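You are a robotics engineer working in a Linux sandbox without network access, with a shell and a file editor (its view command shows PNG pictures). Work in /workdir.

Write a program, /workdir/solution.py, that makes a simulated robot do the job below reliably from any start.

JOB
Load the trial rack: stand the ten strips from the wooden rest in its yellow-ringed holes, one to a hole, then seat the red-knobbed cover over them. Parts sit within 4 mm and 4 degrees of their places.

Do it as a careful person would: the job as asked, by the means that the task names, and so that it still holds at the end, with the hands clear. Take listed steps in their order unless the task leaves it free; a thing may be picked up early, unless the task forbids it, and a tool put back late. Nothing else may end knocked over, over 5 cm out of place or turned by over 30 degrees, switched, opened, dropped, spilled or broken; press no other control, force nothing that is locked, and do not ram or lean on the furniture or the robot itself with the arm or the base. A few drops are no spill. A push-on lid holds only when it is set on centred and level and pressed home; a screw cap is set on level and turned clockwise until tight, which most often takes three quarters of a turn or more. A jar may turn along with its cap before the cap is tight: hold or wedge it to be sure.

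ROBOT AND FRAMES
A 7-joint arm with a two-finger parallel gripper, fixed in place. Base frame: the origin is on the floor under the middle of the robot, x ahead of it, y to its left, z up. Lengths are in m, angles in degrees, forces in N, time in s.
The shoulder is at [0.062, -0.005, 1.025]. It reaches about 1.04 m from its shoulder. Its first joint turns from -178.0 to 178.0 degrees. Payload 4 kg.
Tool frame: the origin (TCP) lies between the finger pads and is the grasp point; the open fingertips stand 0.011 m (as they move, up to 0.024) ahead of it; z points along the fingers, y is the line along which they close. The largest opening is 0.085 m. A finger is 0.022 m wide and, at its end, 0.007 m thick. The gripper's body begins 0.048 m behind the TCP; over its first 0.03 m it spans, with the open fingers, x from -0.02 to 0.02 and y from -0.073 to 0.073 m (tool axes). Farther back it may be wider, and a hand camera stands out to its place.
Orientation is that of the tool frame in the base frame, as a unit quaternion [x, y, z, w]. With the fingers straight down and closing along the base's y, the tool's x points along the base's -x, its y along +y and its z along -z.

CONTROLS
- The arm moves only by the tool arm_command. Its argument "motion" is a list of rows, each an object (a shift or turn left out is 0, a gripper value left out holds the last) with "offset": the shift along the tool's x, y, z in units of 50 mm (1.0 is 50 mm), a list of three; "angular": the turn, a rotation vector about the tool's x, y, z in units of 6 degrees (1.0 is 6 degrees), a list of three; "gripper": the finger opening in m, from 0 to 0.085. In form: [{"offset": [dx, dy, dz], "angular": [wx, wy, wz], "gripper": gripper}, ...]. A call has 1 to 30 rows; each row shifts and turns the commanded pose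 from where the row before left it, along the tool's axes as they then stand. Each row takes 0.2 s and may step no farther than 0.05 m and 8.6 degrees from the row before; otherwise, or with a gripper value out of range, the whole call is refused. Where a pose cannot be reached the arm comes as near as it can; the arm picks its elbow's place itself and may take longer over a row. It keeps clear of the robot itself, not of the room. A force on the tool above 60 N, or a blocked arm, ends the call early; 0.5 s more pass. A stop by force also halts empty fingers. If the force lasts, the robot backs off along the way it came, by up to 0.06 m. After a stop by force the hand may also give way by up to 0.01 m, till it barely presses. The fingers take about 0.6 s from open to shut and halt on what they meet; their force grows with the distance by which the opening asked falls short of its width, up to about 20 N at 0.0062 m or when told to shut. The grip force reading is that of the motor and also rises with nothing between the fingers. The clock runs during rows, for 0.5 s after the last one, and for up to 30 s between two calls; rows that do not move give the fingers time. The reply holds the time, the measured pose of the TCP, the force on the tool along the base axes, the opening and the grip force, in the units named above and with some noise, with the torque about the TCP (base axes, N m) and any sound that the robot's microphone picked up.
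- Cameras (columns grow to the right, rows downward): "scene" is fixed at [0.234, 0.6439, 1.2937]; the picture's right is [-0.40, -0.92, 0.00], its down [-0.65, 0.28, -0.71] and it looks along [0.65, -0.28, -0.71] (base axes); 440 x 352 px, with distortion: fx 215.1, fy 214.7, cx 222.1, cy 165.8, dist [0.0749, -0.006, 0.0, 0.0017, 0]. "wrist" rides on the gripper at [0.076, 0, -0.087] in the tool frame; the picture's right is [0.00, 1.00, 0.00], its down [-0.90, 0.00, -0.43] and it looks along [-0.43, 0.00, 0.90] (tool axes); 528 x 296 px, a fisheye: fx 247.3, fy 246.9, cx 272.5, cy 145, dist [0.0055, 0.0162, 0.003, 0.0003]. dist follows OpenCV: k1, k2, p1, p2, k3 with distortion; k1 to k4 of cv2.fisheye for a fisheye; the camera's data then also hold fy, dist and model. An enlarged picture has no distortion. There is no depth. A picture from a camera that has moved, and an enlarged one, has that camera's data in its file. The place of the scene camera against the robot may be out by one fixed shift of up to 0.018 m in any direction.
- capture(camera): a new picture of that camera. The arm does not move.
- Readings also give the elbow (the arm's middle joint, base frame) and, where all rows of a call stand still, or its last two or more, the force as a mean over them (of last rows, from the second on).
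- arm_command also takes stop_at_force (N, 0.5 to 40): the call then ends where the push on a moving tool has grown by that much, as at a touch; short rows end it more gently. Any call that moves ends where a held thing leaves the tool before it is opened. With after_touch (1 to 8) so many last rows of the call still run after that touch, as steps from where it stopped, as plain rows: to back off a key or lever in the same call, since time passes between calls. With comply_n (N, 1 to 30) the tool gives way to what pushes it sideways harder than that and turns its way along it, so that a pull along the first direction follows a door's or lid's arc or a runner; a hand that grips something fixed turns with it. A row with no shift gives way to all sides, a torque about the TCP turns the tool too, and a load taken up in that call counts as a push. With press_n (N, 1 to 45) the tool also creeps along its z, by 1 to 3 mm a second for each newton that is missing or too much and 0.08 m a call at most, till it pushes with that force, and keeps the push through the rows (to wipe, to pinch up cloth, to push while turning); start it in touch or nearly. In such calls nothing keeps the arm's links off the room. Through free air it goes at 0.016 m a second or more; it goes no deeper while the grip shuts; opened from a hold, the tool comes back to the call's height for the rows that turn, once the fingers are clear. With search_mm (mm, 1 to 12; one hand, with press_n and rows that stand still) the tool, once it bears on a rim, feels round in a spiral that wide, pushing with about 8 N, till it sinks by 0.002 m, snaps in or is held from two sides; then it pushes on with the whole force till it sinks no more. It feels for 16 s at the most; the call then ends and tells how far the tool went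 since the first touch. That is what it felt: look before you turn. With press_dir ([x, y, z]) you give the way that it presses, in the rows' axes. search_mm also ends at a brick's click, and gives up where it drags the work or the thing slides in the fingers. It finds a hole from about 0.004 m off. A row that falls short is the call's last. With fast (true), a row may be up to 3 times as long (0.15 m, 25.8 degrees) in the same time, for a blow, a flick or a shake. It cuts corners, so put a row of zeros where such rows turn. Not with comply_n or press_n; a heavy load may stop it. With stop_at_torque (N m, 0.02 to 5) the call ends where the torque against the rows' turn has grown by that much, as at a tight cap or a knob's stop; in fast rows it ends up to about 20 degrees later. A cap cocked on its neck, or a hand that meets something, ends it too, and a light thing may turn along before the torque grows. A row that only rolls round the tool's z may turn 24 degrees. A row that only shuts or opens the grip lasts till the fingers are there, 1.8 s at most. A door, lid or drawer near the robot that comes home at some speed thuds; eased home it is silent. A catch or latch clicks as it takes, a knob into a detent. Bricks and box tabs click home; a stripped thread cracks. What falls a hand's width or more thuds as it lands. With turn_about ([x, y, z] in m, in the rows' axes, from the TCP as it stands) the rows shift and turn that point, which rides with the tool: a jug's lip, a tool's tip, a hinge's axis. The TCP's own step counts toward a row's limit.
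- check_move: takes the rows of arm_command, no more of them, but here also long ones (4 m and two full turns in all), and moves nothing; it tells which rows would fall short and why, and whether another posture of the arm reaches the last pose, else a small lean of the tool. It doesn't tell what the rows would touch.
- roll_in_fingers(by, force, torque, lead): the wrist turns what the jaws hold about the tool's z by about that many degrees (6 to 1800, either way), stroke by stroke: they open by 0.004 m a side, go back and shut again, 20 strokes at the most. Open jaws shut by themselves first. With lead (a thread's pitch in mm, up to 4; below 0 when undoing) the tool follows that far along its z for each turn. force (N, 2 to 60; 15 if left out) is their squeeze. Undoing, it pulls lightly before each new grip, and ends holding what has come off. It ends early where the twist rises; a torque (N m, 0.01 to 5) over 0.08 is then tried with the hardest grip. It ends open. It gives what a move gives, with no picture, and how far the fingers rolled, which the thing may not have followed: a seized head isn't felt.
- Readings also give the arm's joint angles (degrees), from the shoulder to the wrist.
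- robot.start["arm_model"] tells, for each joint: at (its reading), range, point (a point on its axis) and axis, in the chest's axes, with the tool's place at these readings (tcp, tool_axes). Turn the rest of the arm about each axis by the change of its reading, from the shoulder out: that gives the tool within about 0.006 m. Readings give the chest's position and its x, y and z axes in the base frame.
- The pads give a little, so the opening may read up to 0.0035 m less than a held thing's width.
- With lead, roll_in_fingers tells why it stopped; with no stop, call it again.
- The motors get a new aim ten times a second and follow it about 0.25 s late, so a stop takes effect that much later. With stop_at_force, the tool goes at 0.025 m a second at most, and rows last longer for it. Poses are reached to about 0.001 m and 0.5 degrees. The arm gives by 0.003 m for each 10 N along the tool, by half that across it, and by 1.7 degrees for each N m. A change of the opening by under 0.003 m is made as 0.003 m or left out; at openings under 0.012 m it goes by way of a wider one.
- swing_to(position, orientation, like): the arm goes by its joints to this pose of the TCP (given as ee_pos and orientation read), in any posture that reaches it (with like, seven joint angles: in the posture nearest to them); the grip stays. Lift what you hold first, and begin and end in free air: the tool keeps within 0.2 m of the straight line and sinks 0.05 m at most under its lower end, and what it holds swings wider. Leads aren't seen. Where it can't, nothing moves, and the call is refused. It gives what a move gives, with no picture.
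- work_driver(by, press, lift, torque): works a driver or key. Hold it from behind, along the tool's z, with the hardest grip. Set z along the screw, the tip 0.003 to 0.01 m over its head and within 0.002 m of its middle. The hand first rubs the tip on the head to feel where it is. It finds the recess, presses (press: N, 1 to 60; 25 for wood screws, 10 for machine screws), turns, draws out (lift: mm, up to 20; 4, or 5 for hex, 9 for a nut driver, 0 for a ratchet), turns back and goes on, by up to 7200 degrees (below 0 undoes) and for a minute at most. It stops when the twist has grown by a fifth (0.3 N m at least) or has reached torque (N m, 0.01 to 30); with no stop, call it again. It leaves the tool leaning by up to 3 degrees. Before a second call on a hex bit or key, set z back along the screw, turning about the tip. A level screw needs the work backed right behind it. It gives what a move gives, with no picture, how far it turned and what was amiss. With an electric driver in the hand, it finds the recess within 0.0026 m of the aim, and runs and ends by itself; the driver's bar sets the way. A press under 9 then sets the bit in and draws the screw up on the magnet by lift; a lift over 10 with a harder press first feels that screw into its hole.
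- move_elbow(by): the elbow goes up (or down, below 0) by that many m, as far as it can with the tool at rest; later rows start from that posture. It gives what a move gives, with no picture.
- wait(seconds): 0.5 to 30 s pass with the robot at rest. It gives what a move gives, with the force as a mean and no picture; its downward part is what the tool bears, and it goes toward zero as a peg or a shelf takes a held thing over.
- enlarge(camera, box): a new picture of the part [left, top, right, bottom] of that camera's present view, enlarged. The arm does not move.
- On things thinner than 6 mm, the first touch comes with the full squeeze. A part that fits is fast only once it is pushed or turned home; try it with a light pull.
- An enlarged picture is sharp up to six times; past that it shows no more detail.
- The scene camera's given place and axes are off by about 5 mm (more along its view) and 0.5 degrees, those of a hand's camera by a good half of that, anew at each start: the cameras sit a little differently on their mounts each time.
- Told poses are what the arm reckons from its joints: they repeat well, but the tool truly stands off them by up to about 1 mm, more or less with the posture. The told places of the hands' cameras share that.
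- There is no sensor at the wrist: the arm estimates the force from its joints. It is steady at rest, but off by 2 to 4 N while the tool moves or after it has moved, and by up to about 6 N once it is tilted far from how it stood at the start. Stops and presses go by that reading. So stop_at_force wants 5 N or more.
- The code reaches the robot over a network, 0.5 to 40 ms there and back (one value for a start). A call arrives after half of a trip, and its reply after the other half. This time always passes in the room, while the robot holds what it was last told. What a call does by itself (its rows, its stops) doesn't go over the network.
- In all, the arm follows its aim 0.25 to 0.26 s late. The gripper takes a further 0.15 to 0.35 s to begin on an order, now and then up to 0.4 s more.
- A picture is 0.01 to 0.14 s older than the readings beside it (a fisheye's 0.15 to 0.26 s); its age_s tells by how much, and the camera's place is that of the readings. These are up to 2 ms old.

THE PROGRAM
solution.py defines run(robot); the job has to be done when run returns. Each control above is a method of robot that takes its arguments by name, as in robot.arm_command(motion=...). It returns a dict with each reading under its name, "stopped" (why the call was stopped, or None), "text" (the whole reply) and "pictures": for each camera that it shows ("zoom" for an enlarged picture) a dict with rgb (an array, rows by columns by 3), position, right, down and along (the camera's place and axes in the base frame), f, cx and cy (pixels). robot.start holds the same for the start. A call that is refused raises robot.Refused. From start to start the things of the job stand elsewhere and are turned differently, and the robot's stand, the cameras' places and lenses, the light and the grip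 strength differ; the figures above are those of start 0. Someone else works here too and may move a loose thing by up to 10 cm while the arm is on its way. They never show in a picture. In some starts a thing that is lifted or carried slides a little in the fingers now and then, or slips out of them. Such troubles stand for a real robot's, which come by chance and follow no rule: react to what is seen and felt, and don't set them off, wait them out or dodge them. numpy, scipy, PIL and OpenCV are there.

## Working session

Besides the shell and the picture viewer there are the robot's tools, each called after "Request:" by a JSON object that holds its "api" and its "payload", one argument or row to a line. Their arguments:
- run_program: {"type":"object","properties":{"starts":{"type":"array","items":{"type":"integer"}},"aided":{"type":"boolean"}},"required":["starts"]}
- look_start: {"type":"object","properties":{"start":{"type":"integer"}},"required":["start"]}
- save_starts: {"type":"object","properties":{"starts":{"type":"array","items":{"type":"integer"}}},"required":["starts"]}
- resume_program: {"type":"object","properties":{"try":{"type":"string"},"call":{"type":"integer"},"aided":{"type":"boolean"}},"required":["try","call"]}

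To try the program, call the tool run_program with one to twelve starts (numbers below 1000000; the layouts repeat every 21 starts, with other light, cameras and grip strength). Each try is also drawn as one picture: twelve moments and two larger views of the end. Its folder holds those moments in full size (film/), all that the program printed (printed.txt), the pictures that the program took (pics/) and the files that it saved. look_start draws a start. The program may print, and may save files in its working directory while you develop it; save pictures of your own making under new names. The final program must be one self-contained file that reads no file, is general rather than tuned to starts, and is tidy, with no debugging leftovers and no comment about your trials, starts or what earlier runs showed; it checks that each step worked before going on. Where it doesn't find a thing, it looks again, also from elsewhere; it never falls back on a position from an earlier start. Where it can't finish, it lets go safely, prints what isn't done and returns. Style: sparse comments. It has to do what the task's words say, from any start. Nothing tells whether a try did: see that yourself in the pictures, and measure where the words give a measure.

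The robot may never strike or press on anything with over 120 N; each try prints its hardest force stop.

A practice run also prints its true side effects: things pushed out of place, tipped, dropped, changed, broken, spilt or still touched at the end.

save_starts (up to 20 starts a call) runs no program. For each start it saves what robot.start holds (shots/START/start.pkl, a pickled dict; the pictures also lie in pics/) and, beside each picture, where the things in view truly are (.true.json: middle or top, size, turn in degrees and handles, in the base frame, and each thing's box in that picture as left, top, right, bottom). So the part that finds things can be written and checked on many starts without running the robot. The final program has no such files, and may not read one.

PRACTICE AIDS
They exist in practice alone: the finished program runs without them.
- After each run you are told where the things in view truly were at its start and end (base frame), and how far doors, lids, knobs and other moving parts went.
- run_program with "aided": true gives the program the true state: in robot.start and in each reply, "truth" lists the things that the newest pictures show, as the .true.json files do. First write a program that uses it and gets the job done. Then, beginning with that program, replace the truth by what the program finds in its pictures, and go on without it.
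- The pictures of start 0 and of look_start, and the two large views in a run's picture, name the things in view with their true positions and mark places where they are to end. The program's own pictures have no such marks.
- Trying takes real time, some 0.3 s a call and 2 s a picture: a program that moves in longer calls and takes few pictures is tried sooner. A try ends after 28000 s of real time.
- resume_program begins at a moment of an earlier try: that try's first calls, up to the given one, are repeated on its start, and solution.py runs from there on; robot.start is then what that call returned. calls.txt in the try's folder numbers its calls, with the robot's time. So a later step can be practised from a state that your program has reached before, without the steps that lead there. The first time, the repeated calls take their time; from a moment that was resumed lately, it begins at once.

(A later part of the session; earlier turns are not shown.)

```bash
cd /workdir; cat build.sh; wc -l src/*; cat src/a_core.py
```

```text
#!/bin/bash
# build.sh dev | final
cd /workdir
if [ "$1" = final ]; then cat src/a_core.py src/b_vision.py src/c_task.py | grep -v '# DEV$' > solution.py
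else cat src/a_core.py src/b_vision.py src/c_task.py src/z_dev.py > solution.py; fi
python3 -m py_compile solution.py && wc -l solution.py
  280 src/a_core.py
  420 src/b_vision.py
  403 src/c_task.py
   73 src/d_collect.py
   24 src/d_settle.py
   55 src/z_dev.py
 1255 total
"""Stand ten strips in the ringed holes of the trial rack, then seat the cover."""
from functools import cached_property

import cv2
import numpy as np
from scipy import ndimage
from scipy.optimize import least_squares
from scipy.spatial.transform import Rotation

MM = 0.001
UP = np.array([0.0, 0.0, 1.0])

# The hand, in tool axes.
LENS = np.array([0.0768, 0.0, -0.087])
SIGHT = np.array([-0.43, 0.0, 0.903])
PAD_HEEL = np.array([-0.011, 0.0, 0.024])
PAD_TOE = np.array([0.011, 0.0, 0.024])
CAMERA_CORNER = np.array([0.092, 0.0, -0.080])
WRIST_TO_TCP = 0.31
UPPER_ARM, FOREARM = 0.421, 0.314
SETTLE = 4


class Trouble(Exception):
    """A step that cannot be completed."""


def unit(v):
    return v / np.linalg.norm(v, axis=-1, keepdims=True)


def level(heading):
    return np.array([np.cos(np.radians(heading)), np.sin(np.radians(heading)), 0.0])


def heading_of(v):
    return np.degrees(np.arctan2(v[1], v[0]))


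def wrap(angle, period=360):
    return (angle + period / 2) % period - period / 2


def spin(heading):
    return Rotation.from_euler('z', heading, degrees=True).as_matrix()


def attitude(heading, lean):
    """Tool axes with the camera toward heading; a positive lean points the fingers that way."""
    return Rotation.from_euler('ZY', [heading, -lean], degrees=True).as_matrix() @ np.diag([1.0, -1, -1])


def angle_between(a, b):
    return np.degrees(Rotation.from_matrix(a.T @ b).magnitude())


class Kinematics:
    """The arm's model, for choosing reachable poses and their postures."""

    def __init__(self, start):
        model = start['arm_model']
        axes, origin = np.array(start['chest axes']).T, np.array(start['chest position'])
        self.zero = np.radians(model['at'])
        self.low, self.high = np.radians(model['range']).T
        self.points = np.array(model['point']) @ axes.T + origin
        self.axes = unit(np.array(model['axis']) @ axes.T)
        self.tcp = axes @ model['tcp'] + origin
        self.tool = Rotation.from_matrix(axes @ np.array(model['tool_axes']).T).as_matrix()
        self.shoulder = np.r_[self.points[0, :2], self.points[1, 2]]

    def forward(self, q):
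        n = len(q)
        rot, shift = np.tile(np.eye(3), (n, 1, 1)), np.zeros((n, 3))
        points, axes = np.empty((n, 7, 3)), np.empty((n, 7, 3))
        for j in range(7):
            points[:, j], axes[:, j] = rot @ self.points[j] + shift, rot @ self.axes[j]
            rot = rot @ Rotation.from_rotvec(np.outer(q[:, j] - self.zero[j], self.axes[j])).as_matrix()
            shift = points[:, j] - rot @ self.points[j]
        return rot @ self.tcp + shift, rot @ self.tool, points, axes

    def _descend(self, p, R, q):
        for k in range(36):
            pos, rot, points, axes = self.forward(q)
            error = np.hstack([p - pos, 0.3 * Rotation.from_matrix(R @ rot.transpose(0, 2, 1)).as_rotvec()])
            J = np.concatenate([np.cross(axes, pos[:, None] - points), 0.3 * axes], 2).transpose(0, 2, 1)
            inverse = J.transpose(0, 2, 1) @ np.linalg.inv(J @ J.transpose(0, 2, 1) + 2e-4 * np.eye(6))
            step = (inverse @ error[..., None])[..., 0]
            if k < 28:
                pull = np.exp((self.low - q) / 0.25) - np.exp((q - self.high) / 0.25)
                pull[:, 2] -= 0.3 * q[:, 2]
                step += pull - (inverse @ J @ pull[..., None])[..., 0]
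            step *= np.minimum(1, 0.4 / (np.abs(step).max(1, keepdims=True) + 1e-9))
            q = np.clip(q + step, self.low, self.high)
        miss = np.linalg.norm(error, axis=1)
        margin = np.degrees(np.minimum(q - self.low, self.high - q)).min(1)
        return np.degrees(q), np.where(miss < 2 * MM, margin, -miss / MM)

    def solve(self, poses):
        """Elbow-up joint angles for each pose, and their margin to the limits (negative: out of reach)."""
        p, R = (np.array(part) for part in zip(*poses))
        wrist = p - WRIST_TO_TCP * R[:, :, 2] - self.shoulder
        far = np.linalg.norm(wrist, axis=1)
        d = np.clip(far, 0.25, 0.73)
        q = np.zeros((len(p), 7))
        q[:, 0] = np.arctan2(wrist[:, 1], wrist[:, 0])
        q[:, 1] = np.arccos(wrist[:, 2] / far) - np.arccos((d**2 + UPPER_ARM**2 - FOREARM**2) / (2 * UPPER_ARM * d))
        q[:, 3] = np.arccos((d**2 - UPPER_ARM**2 - FOREARM**2) / (2 * UPPER_ARM * FOREARM))
        trials = []
        for bend in (1.0, -0.7):
            q[:, 5] = bend
            trials.append(self._descend(p, R, q))
        (q1, m1), (q2, m2) = trials
        second = (m2 > m1 + 3) | ((m2 > m1 - 3) & (np.abs(q2[:, 4]) < np.abs(q1[:, 4])))
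        return np.where(second[:, None], q2, q1), np.where(second, m2, m1)

    def margin(self, poses):
        return self.solve(poses)[1]

    def bearing(self, point):
        return heading_of(point - self.shoulder)


class Arm:
    """Moves in base coordinates; p and R follow the pose that the robot was last told."""

    def __init__(self, robot):
        self.robot = robot
        self.kinematics = Kinematics(robot.start)
        self.reading = robot.start
        self.p, self.R = self.pose

    @property
    def pose(self):
        return np.array(self.reading['ee_pos']), Rotation.from_quat(self.reading['orientation']).as_matrix()

    @property
    def gap(self):
        return self.reading['finger_gap']

    def _rows(self, p, R, step, turn=7):
        """Rows from the pose last told to this one, which takes its place."""
        shift = p - self.p
        rotation = Rotation.from_matrix(self.R.T @ R).as_rotvec()
        n = int(max(1, np.ceil(np.linalg.norm(shift) / step), np.ceil(np.degrees(np.linalg.norm(rotation)) / turn)))
        axes = [self.R @ Rotation.from_rotvec(rotation * i / n).as_matrix() for i in range(n)]
        self.p, self.R = p, R
        return [{'offset': (a.T @ shift / n / 0.05).tolist(), 'angular': (np.degrees(rotation) / n / 6).tolist()}
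                for a in axes]

    def _send(self, rows, **options):
        for i in range(0, len(rows), 30):
            self.reading = self.robot.arm_command(motion=rows[i:i + 30], **options)
            if self.reading['stopped'] or 'out of reach' in self.reading['text']:
                note('   stopped:', self.reading['stopped'], self.reading['text'][:90].replace('\n', ' '))  # DEV
                self.p, self.R = self.pose
                return False
        return True

    def _arrived(self):
        p, R = self.pose
        return np.linalg.norm(p - self.p) < 2.5 * MM and angle_between(R, self.R) < 1.2

    def move(self, p, R=None, step=0.035, turn=7, grip=None, settle=1):
        """Straight line through free air, then so many rows at rest. Tells whether the tool got there."""
        R = self.R if R is None else R
        for _ in range(2):
            rows = self._rows(p, R, step, turn) + [{}] * settle
            if grip is not None:
                rows[0]['gripper'] = grip
            if not self._send(rows):
                return False
            if self._arrived():
                return True
            note('   not arrived', np.round((self.pose[0] - p) / MM, 1), angle_between(self.pose[1], R))  # DEV
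            self.p, self.R = self.pose
        return False

    def feel(self, legs, force):
        """Straight legs, each a place and its step, that end early at a touch. Tells whether they ran to their end."""
        return self._send([row for p, step in legs for row in self._rows(p, self.R, step)], stop_at_force=force)

    def rise_to(self, z, **options):
        if self.p[2] >= z - MM:
            return True
        return self.move(np.r_[self.p[:2], z], **options)

    def grip(self, gap):
        self._send([{'gripper': gap}])

    def swing(self, p, R):
        q, _ = self.kinematics.solve([(p, R)])
        try:
            self.reading = self.robot.swing_to(position=p.tolist(), like=q[0].tolist(),
                                               orientation=Rotation.from_matrix(R).as_quat().tolist())
        except self.robot.Refused:
            return self.move(p, R)
        self.p, self.R = p, R
        if self.reading['stopped'] or not self._arrived():
            self.p, self.R = self.pose
            return self.move(p, R)
        return True

    def travel(self, p, R, height, grip=None):
        """Up to that height, across by the joints, and straight down."""
        self.rise_to(height)
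        above = np.r_[p[:2], max(p[2], height)]
        return self.swing(above, R) and self.move(p, R, grip=grip, settle=SETTLE)


class View:
    """A picture and its camera; mount is the wrist camera's shift and turn from its told place."""

    def __init__(self, picture, mount=np.zeros(6)):
        self.picture = picture
        axes = np.column_stack([picture[k] for k in ('right', 'down', 'along')])
        self.origin = picture['position'] + axes @ mount[:3]
        self.axes = axes @ Rotation.from_rotvec(mount[3:]).as_matrix()

    @cached_property
    def rgb(self):
        return np.asarray(self.picture['rgb'], np.float32)

    @cached_property
    def grey(self):
        return self.rgb.mean(2)

    def project(self, points):
        return project(self.picture, (points - self.origin) @ self.axes)

    def sample(self, image, points):
        """Values of an image of this view at 3-d points; nan where they are out of sight."""
        u, v = np.moveaxis(self.project(points), -1, 0)
        if image.ndim == 3:
            return np.stack([self.sample(image[..., c], points) for c in range(image.shape[2])], -1)
        return ndimage.map_coordinates(image, [v, u], order=1, cval=np.nan)


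def project(picture, local):
    x, y, z = np.moveaxis(local, -1, 0)
    r = np.hypot(x, y) + 1e-12
    model = picture.get('model')
    if model == 'fisheye':
        t = np.arctan2(r, z)
        scale = t * np.polyval([*picture['dist'][::-1], 1], t**2) / r
    else:
        scale = 1 / np.maximum(z, 1e-6)
        if model:
            scale = scale * np.polyval([*picture['dist'][1::-1], 1], np.minimum(r * scale, 2.5)**2)
    return np.stack([picture['cx'] + picture['f'] * scale * x,
                     picture['cy'] + picture.get('fy', picture['f']) * scale * y], -1)


class Eye:
    """The wrist camera."""

    def __init__(self, arm):
        self.arm = arm
        self.mount = np.zeros(6)
        self.lens = arm.robot.start['pictures']['wrist']
        p, R = arm.pose
        first = View(self.lens)
        self.offset, self.axes = R.T @ (first.origin - p), R.T @ first.axes

    def wide(self):
        return View(self.arm.robot.capture(camera='wrist')['pictures']['wrist'], self.mount)

    def close(self, points, border=6):
        """An enlarged picture that holds these points."""
        p, R = self.arm.pose
        uv = project(self.lens, ((np.array(points) - p) @ R - self.offset) @ self.axes)
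        height, width = self.lens['rgb'].shape[:2]
        half = int(np.clip(np.ptp(uv, axis=0).max() / 2 + border, 44, height // 2))
        u, v = np.clip((uv.min(0) + uv.max(0)) / 2, half, [width - half, height - half]).astype(int).tolist()
        reply = self.arm.robot.enlarge(camera='wrist', box=[u - half, v - half, u + half, v + half])
        return View(reply['pictures']['zoom'], self.mount)


def looking_at(point, heading, lean, distance):
    R = attitude(heading, lean)
    return point - R @ (SIGHT * distance + LENS), R
```

```bash
cd /workdir; cat src/b_vision.py
```

```text
# The things of the job, each about its own middle.
TABLE = 0.75
RACK_TOP = TABLE + 0.050
RACK_HALF = np.array([0.100, 0.080])
RINGS = np.array([[0.0032 + 0.02575 * i, y, 0] for y in (0, 0.039) for i in range(-2, 3)])
RING_RADIUS = 0.00525
REST_TOP = TABLE + 0.008
REST_HALF = np.array([0.085, 0.075])
RAIL_TOP = TABLE + 0.028
SLOTS = np.array([[x, 0.028 * i, RAIL_TOP - REST_TOP] for x in (-0.05, 0.05) for i in range(-2, 3)])
STRAY_MIN = 0.1
LENGTH, WIDTH, THICKNESS = 0.064, 0.005, 0.002
OUTLINE_LENGTH = 0.0646
HOLE_DEPTH = 0.043
COVER_HALF = np.array([0.1044, 0.0844])
COVER_WALL = 0.040
COVER_OVERLAP = 0.008
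KNOB_RISE = 0.025
KNOB_WIDTH = 0.024


class Place:
    """Where a level thing stands and how it is turned."""

    def __init__(self, x, y, z, heading):
        self.centre, self.heading = np.array([x, y, z]), heading

    def __call__(self, local):
        return self.centre + np.asarray(local) @ spin(self.heading).T

    def local(self, point):
        return (point - self.centre) @ spin(self.heading)

    @property
    def values(self):
        return np.r_[self.centre, self.heading]


def lattice(xs, ys):
    return np.stack(np.meshgrid(xs, ys, [0.0], indexing='ij'), -1)[:, :, 0]


def around(centre, half, pitch):
    ticks = np.arange(-half, half + pitch / 2, pitch)
    return centre + lattice(ticks, ticks)


def disc(radius, size):
    return np.float32(np.hypot(*np.ogrid[-size:size + 1, -size:size + 1]) <= radius)


def mean_over(image, mask):
    return cv2.filter2D(image, -1, np.float32(mask / mask.sum()))


def peaks(score, apart, count):
    found = np.argwhere((score == ndimage.maximum_filter(score, apart)) & (score > 0))
    return found[np.argsort(-score[tuple(found.T)])[:count]]


def yellowness(rgb):
    r, g, b = np.moveaxis(rgb, -1, 0)
    return np.minimum(2 * g - r - b, r - b) / (rgb.max(-1) + 25)


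def find_rings(view, centre, half):
    """The ring pattern within that square. Its heading may be out by a half turn."""
    points = around(np.r_[centre[:2], RACK_TOP], half, MM)
    yellow = np.nan_to_num(view.sample(yellowness(view.rgb), points))
    score = mean_over(yellow, disc(6.5, 14)) - mean_over(yellow, disc(14, 14) - disc(10, 14))
    spots = points[tuple(peaks(score, 15, 30).T)]
    score = ndimage.maximum_filter(score, 5)
    best, found = 0.04, None
    for a in spots:
        for b in spots[np.abs(np.linalg.norm(spots - a, axis=1) - 0.052) < 0.005]:
            turned = RINGS @ spin(heading_of(b - a)).T
            for ring in turned:
                middle = (a + b) / 2 - ring
                index = ((middle + turned - points[0, 0])[:, :2] / MM).T
                value = np.sort(ndimage.map_coordinates(score, index, order=1))[1:7].mean()
                if value > best:
                    best, found = value, Place(*middle, heading_of(b - a))
    return found


def ring_arcs(view, centre):
    """Round a ring, by direction: how yellow it is there and how far its band lies from centre."""
    ways = np.array([level(a) for a in range(0, 360, 10)])
    radii = np.arange(2.4, 8.5, 0.15) * MM
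    r, g, b = np.moveaxis(view.sample(view.rgb, centre + ways[:, None] * radii[:, None]), -1, 0)
    yellow = np.nan_to_num((r + g) / 2 - b)
    yellow -= np.percentile(yellow, 25)
    strength = ndimage.uniform_filter1d(yellow, 7).max(1)
    band = np.clip(yellow - 0.5 * strength[:, None], 0, None) + 1e-6
    return ways, strength, band @ radii / band.sum(1)


def ring_centre(view, centre):
    for _ in range(4):
        ways, strength, radius = ring_arcs(view, centre)
        seen = strength > max(0.65 * np.percentile(strength, 75), 10)
        if seen.sum() < 20:
            return None
        terms = np.c_[ways[:, :2], np.ones(len(ways))]
        for _ in range(2):
            fit = np.linalg.lstsq(terms[seen], radius[seen], rcond=None)[0]
            error = np.abs(terms @ fit - radius)
            seen &= error < max(3 * np.median(error[seen]), 0.1 * MM)
        centre = centre + np.r_[fit[:2], 0]
    return centre if abs(fit[2] - RING_RADIUS) < 0.5 * MM and np.median(error) < 0.25 * MM else None


def sight_rings(view, rack, reach=0.005):
    """The rings that show near their expected places: their numbers and pixels."""
    rings = rack(RINGS)
    bands = (rings[:, None] + RING_RADIUS * np.array([level(a) for a in range(0, 360, 30)])).reshape(-1, 3)
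    shifts = around(np.zeros(3), reach, MM).reshape(-1, 3)
    yellow = np.nan_to_num(view.sample(yellowness(view.rgb), bands + shifts[:, None]))
    centres = [ring_centre(view, p) for p in rings + shifts[yellow.sum(1).argmax()]]
    which = [i for i, c in enumerate(centres) if c is not None]
    return which, view.project(np.array([centres[i] for i in which]).reshape(-1, 3))


def calibrate(views, rack):
    """The camera's mount and the rack's place, from views of the rings out of different directions."""
    sightings = [(view.picture, *sight_rings(view, rack, 0.016)) for view in views]
    sightings = [s for s in sightings if len(s[1]) >= 6]
    if len(sightings) < len(views):
        return None
    slack = np.r_[[0.6 * MM] * 3, [np.radians(0.15)] * 3]

    def misfit(x):
        mount, rings, slips = x[:6], Place(*x[6:10])(RINGS), x[10:].reshape(-1, 6)
        pixels = [(View(picture, mount + slip * slack).project(rings[which]) - uv).ravel() / 0.1
                  for (picture, which, uv), slip in zip(sightings, slips)]
        return np.concatenate([*pixels, slips.ravel(), mount / [0.003, 0.003, 0.006, 0.006, 0.006, 0.006],
                               [(x[8] - RACK_TOP) / (0.7 * MM)]])

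    fit = least_squares(misfit, np.r_[np.zeros(6), rack.values, np.zeros(6 * len(sightings))], x_scale='jac')
    return (fit.x[:6], Place(*fit.x[6:10])) if fit.cost < 150 else None


def woodness(rgb):
    r, g, b = np.moveaxis(rgb, -1, 0)
    return np.clip((r - b) / (r + 10), -0.15, 0.5)


def find_rest(view, centre, half):
    """A wooden board of the rest's size within that square. Its heading is along the strips, either way."""
    pitch = min(half / 100, 0.005)
    points = around(np.r_[centre[:2], REST_TOP], half, pitch)
    wood = ndimage.grey_closing(np.nan_to_num(view.sample(woodness(view.rgb), points)), round(0.016 / pitch) | 1)
    best, found = 0.12, None
    for heading in range(0, 180, 3):
        local = (around(np.zeros(3), 0.14, pitch) @ spin(heading))[..., :2]
        beyond = np.moveaxis(np.concatenate([local - REST_HALF, -local - REST_HALF], -1), -1, 0)
        outside = beyond.max(0)
        flanks = [mean_over(wood, (side == outside) & (side > 0) & (side < 0.014)) for side in beyond]
        board = np.minimum(mean_over(wood, outside < 0), mean_over(wood, (outside < 0) & (outside > -0.014)))
        score = board - 0.5 * (np.mean(flanks, 0) + np.max(flanks, 0))
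        if score.max() > best:
            best, found = score.max(), Place(*points.reshape(-1, 3)[score.argmax()], heading)
    print('      rest score %.2f' % best)  # DEV
    return found


def find_strips(view, rest):
    """The strips that lie squarely on the rails, as places at their top faces."""
    points = around(np.r_[rest.centre[:2], RAIL_TOP + THICKNESS], 0.125, MM)
    wood = np.nan_to_num(view.sample(woodness(view.rgb), points))
    headings = rest.heading + np.arange(-15, 16, 3)
    scores = []
    for heading in headings:
        s, t, _ = np.abs(np.moveaxis(around(np.zeros(3), 32, 1) @ spin(heading), -1, 0))
        scores.append(mean_over(wood, (s < 31) & (t > 3.5) & (t < 6.5)) - mean_over(wood, (s < 31) & (t < 2)))
    scores = np.array(scores)
    strips = []
    for i, j in peaks(scores.max(0) - 0.2, 9, 60):
        if all(strip_distance(points[i, j], other) > 0.005 for other in strips):
            strip = fit_strip(view, Place(*points[i, j], headings[scores[:, i, j].argmax()]), 0.012)
            if strip and all(strip_distance(strip.centre, other) > 0.003 for other in strips):
                strips.append(strip)
    return [strip for strip in strips if abs(abs(rest.local(strip.centre)[0]) - SLOTS[-1, 0]) < 0.007]


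def strip_distance(point, strip):
    s, t, _ = np.abs(strip.local(point))
    return np.hypot(max(s - LENGTH / 2, 0), t)


def find_strays(view, points, headings):
    """Strip-shaped things on a surface given by a 0.5 mm grid of points, clearest first, headed toward their eyes."""
    patch = view.sample(view.rgb, points)
    light = ndimage.gaussian_filter(np.nan_to_num(patch).mean(2), 4)[..., None] + 12
    dx, dy = (np.nan_to_num(ndimage.gaussian_filter(patch, (0.8, 0.8, 0), order) / light)
              for order in ((1, 0, 0), (0, 1, 0)))

    def clarity(heading):
        slope = np.linalg.norm(dx * level(heading)[0] + dy * level(heading)[1], axis=-1)
        return np.float32(slope / (slope + 0.06))

    wood = np.nan_to_num(woodness(patch), nan=1)
    scores, eyes = [], []
    for heading in headings:
        s, t, _ = np.moveaxis(around(np.zeros(3), 44, 0.5) @ spin(heading), -1, 0)
        across, along = clarity(heading + 90), clarity(heading)
        sides = np.min([mean_over(across, (abs(s - at) < 9) & (abs(t - side) < 0.4))
                        for at in (-18, 0, 18) for side in (-2.4, 2.4)], 0)
        beyond = mean_over(across, (abs(abs(s) - 39) < 4) & (abs(abs(t) - 2.4) < 0.4))
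        face = (abs(s) < 25) & (abs(t) < 1.2)
        ends = mean_over(along, (abs(abs(s) - 31.5) < 1.5) & (abs(t) < 1.5))
        scores.append((sides - mean_over(along, face) + 0.5 * (ends - beyond)) * (mean_over(wood, face) < 0.22))
        eyes.append(np.subtract(*(mean_over(along, (abs(s - at) < 2) & (abs(t) < 1)) for at in (27, -27))) > 0)
    scores = np.array(scores)
    strays = []
    for i, j in peaks(scores.max(0) - STRAY_MIN, 15, 30):
        k = scores[:, i, j].argmax()
        if all(strip_distance(points[i, j], other) > 0.005 for other in strays):
            strays.append(Place(*points[i, j], headings[k] + 180 * (not eyes[k][i, j])))
            strays[-1].score = scores[k, i, j]  # DEV
    return strays


def fit_strip(view, strip, reach):
    """The strip near that place, by its outline against the wood; None if there is none."""
    wood = woodness(view.rgb)
    band = np.arange(0.15, 1.6, 0.3) * MM

    def contrast(rim, outward, shifts):
        inner, outer = (np.nan_to_num(view.sample(wood, strip(shifts + (rim + outward * k * band[:, None, None])
                                                               .reshape(-1, 3)))) for k in (-1, 1))
        return (outer - inner).mean(1)

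    sides = lattice(np.arange(-0.028, 0.029, 0.002), [-WIDTH / 2, WIDTH / 2]).reshape(-1, 3)
    ends = lattice([-LENGTH / 2, LENGTH / 2], np.linspace(-1.5 * MM, 1.5 * MM, 5)).reshape(-1, 3)
    for across, turn, along in ((reach, 4, reach), (0.8 * MM, 1, 1.5 * MM)):
        offsets, turns = np.linspace(-across, across, 25), np.linspace(-turn, turn, 9)
        scores = np.array([contrast(sides @ spin(a).T, np.sign(sides) * [0, 1, 0], lattice([0], offsets)[0, :, None])
                           for a in turns])
        i, j = np.unravel_index(scores.argmax(), scores.shape)
        strip = Place(*strip([0, offsets[j], 0]), strip.heading + turns[i])
        offsets = np.linspace(-along, along, 41)
        tips = contrast(ends, np.sign(ends) * [1, 0, 0], lattice(offsets, [0]))
        strip = Place(*strip([offsets[tips.argmax()], 0, 0]), strip.heading)
    print('      fit_strip %.2f %.2f' % (scores.max(), tips.max()))  # DEV
    return strip if scores.max() > 0.12 and tips.max() > 0.08 else None


def track_rack(view, rack):
    """The rack as this view has it, if its rings show about where they were; else None."""
    which, uv = sight_rings(view, rack)
    if len(which) < 2:
        return None
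    expected = np.r_[rack.centre[:2], RACK_TOP, rack.heading]

    def misfit(x):
        pixels = view.project(Place(*x)(RINGS)[which]) - uv
        return np.r_[pixels.ravel() / 0.25, (x - expected) / [0.01, 0.01, 0.002, 1.0]]

    fit = least_squares(misfit, rack.values, x_scale='jac', loss='soft_l1')
    return Place(*fit.x) if fit.cost < 10 + 3 * len(which) else None


class Held:
    """A strip between the pads, in tool axes: the held end of its face, and the way along it."""

    def __init__(self, end, along):
        self.end, self.along = end, unit(along)
        self.normal = unit(np.cross([0, 1, 0], self.along))
        self.axes = np.column_stack([self.along, np.cross(self.normal, self.along), self.normal])
        self.tip = self([LENGTH, 0, -THICKNESS / 2])
        self.lean = np.degrees(np.arctan2(self.along[2], self.along[0]))

    def __call__(self, local):
        return self.end + np.asarray(local) @ self.axes.T


def pairs(s, t):
    return np.stack(np.broadcast_arrays(s, t), -1)


class Edges:
    """How clear an edge is, from 0 to 1, on a flat patch that holds a strip. Places are in mm."""

    def __init__(self, view, to_base, along, across):
        self.corner = np.array([along[0], across[0]])
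        patch = view.sample(view.rgb, to_base(lattice(np.arange(*along, 0.1), np.arange(*across, 0.1)) * MM))
        slopes = [ndimage.gaussian_filter(patch, (2.5, 2.5, 0), order) for order in ((1, 0, 0), (0, 1, 0))]
        self.slopes = np.nan_to_num(np.stack(slopes, -1) / (np.median(np.nan_to_num(patch)) + 12))

    def __call__(self, points, normals):
        index = np.rint((points - self.corner) * 10).astype(int)
        i, j = np.moveaxis(np.clip(index, 0, np.array(self.slopes.shape[:2]) - 1), -1, 0)
        slope = np.linalg.norm((self.slopes[i, j] * np.asarray(normals)[..., None, :]).sum(-1), axis=-1)
        return slope / (slope + 0.03)

    def centre_line(self, s, near, far, widths=(4.9,)):
        """The line between the two clearest long edges, within near of the axis at s[0] and far at s[-1]."""
        a, b, width = (x.ravel()[:, None] for x in np.meshgrid(np.arange(-near, near, 0.1),
                                                                np.arange(-far, far, 0.1), widths))
        middle = a + (b - a) * (s - s[0]) / (s[-1] - s[0])
        lanes = [self(pairs(s, middle + k * width), [0, 1]).mean(1) for k in (-0.5, 0.5, -0.25, 0, 0.25)]
        score = np.mean(lanes[:2], 0) - 0.5 * np.mean(lanes[2:], 0)
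        return np.poly1d(np.polyfit(s, middle[score.argmax()], 1)), score.max()

    def crossings(self, s, line):
        return np.median(self(pairs(s[:, None], line(s)[:, None] + np.linspace(-1.5, 1.5, 9)), [1, 0]), 1)


def highest_between(s, values, low, high):
    """For each s, the highest value from s + low to s + high."""
    offset = s - s[:, None]
    return np.where((offset > low) & (offset < high), values, 0).max(1)


def measure_held(view, pose, held):
    """The strip as it now lies between the pads; None if it does not show."""
    p, R = pose
    edges = Edges(view, lambda local: p + held(local) @ R.T, (-12, 80), (-8, 8))
    line, clear = edges.centre_line(np.arange(20, 58.0), 2.5, 4)
    s = np.arange(-10, 78, 0.1)
    crossings = edges.crossings(s, line)
    ends = np.where(s < 9, crossings - highest_between(s, crossings, 0.9, 18), -1)
    arc, eye = (np.array([level(a)[:2] for a in angles]) for angles in (range(-60, 61, 15), range(0, 360, 30)))
    axis = pairs(s, line(s))[:, None]
    tips = (edges(axis + [-2.5, 0] + 2.5 * arc, arc).mean(1)
            + 0.7 * edges(axis + [-4.3, 0] + [1.15, 0.85] * eye, eye).mean(1))
    tips = np.where(s > 45, tips - highest_between(s, crossings, -16, -6.5), -1)
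    print('      held: sides %.2f end %.2f tip %.2f' % (clear, ends.max(), tips.max()), np.round([line(0), line(64), s[ends.argmax()], s[tips.argmax()] - 64], 2))  # DEV
    if clear < 0.2 or ends.max() < 0.08 or tips.max() < 0.3:
        return None
    lens = (view.origin - p) @ R
    rays = unit(held(np.array([[at, line(at), 0] for at in s[[ends.argmax(), tips.argmax()]]]) * MM) - lens)

    def moved(x):
        along = unit(held.axes @ [1, x[3], x[4]])
        return Held(held(x[:3]) + 0.006 * (held.along - along), along)

    def misfit(x):
        off = np.cross(moved(x)([[0, 0, 0], [OUTLINE_LENGTH, 0, 0]]) - lens, rays)
        return np.r_[off.ravel() / (0.15 * MM), x[2] / (0.5 * MM), x[4] / 0.03]

    return moved(least_squares(misfit, np.zeros(5), x_scale='jac').x)


def stands_in(view, hole):
    """Whether a strip rises from that hole, upright and as high as a seated one."""
    across = unit(np.cross(UP, hole - view.origin))
    edges = Edges(view, lambda local: hole + local @ [UP, across, np.cross(UP, across)], (0, 36), (-9, 9))
    line, clear = edges.centre_line(np.arange(4, 18, 0.5), 2, 3.5, (4.0, 4.5, 5.0))
    s = np.arange(4, 34, 0.1)
    crossings = edges.crossings(s, line)
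    tops = crossings - highest_between(s, crossings, -10, -2.5)
    top = s[np.where(s > 12, tops, -1).argmax()]
    print('      stub: sides %.2f top %.2f at %.1f' % (clear, tops[s > 12].max(), top), np.round([line(0), line(21)], 1))  # DEV
    return clear > 0.42 and tops[s > 12].max() > 0.35 and abs(top * MM - (LENGTH - HOLE_DEPTH)) < 0.005


def border(half, count=24):
    """Points along the sides of a rectangle, and the way out at each."""
    ticks = np.linspace(-0.92, 0.92, count)
    points = [pairs(sign, ticks)[:, ::order] for sign in (-1, 1) for order in (1, -1)]
    points = np.pad(np.vstack(points), ((0, 0), (0, 1)))
    return points * np.r_[half, 0], np.trunc(points)


def outline_contrast(view, place, half, gaps=(0.0015, 0.004)):
    """How much darker it is just inside that rectangle than just outside."""
    points, outward = border(half)
    steps = outward * np.array(gaps)[:, None, None]
    outer, inner = (view.sample(view.grey, place(points + sign * steps)).mean(0) for sign in (1, -1))
    return np.clip(np.nan_to_num((outer - inner) / (outer + inner + 20)), -0.3, 0.3).mean()


def turned_round(rack):
    return Place(*rack(2 * RINGS.mean(0)), rack.heading + 180)


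def fit_outline(view, place, half, rise=0.5 * MM):
    """Fit a dark rectangle's top edge; rise is how sure its height is. None if too little of it shows."""
    points, outward = border(half)
    start = place.values
    for reach in (0.007, 0.003):
        steps = np.arange(-reach, reach, 0.2 * MM)
        samples = place(points[:, None] + outward[:, None] * steps[:, None])
        grey = view.sample(view.grey, samples)
        slope = np.nan_to_num(ndimage.gaussian_filter1d(grey, 3, order=1) / (grey.mean(1, keepdims=True) + 10))
        seen = slope.max(1) > 0.02
        rays = samples[np.arange(len(points)), slope.argmax(1)] - view.origin

        def misfit(x):
            hits = view.origin + rays * ((x[2] - view.origin[2]) / rays[:, 2:])
            off = (((hits - x[:3]) @ spin(x[3]) - points) * outward).sum(1)
            return np.r_[off[seen] / (0.5 * MM), (x - start) / [0.02, 0.02, rise / 3, 10]]

        fit = least_squares(misfit, place.values, x_scale='jac', loss='cauchy')
        place = Place(*fit.x)
    close = np.zeros(len(points), bool)
    close[seen] = np.abs(fit.fun[:-4]) < 1.6
    sides = close.reshape(4, -1).sum(1)
    print('      outline', sides, np.round((place.values - start) * [1e3, 1e3, 1e3, 1], 1))  # DEV
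    return place if (sides >= 5).sum() >= 3 and close.sum() >= 30 else None


def find_cover(view, centre, half, rim=TABLE + COVER_WALL):
    """A red knob in the middle of a dark rectangle; the place is at the height of the rim."""
    points = around(np.r_[centre[:2], rim + 0.7 * KNOB_RISE], half, 2 * MM)
    r, g, b = np.moveaxis(view.rgb, -1, 0)
    red = np.nan_to_num(view.sample(np.clip((r - np.maximum(g, b)) / (r + 15), 0, 0.45), points))
    score = mean_over(red, disc(5.5, 14)) - mean_over(red, disc(14, 14) - disc(10, 14))
    best, found = 0.02, None
    for knob in points[tuple(peaks(score - 0.15, 15, 5).T)]:
        for heading in range(0, 180, 2):
            place = Place(*knob[:2], rim, heading)
            contrast = outline_contrast(view, place, COVER_HALF, (0.004, 0.007, 0.010))
            if contrast > best:
                best, found = contrast, place
    return found
```

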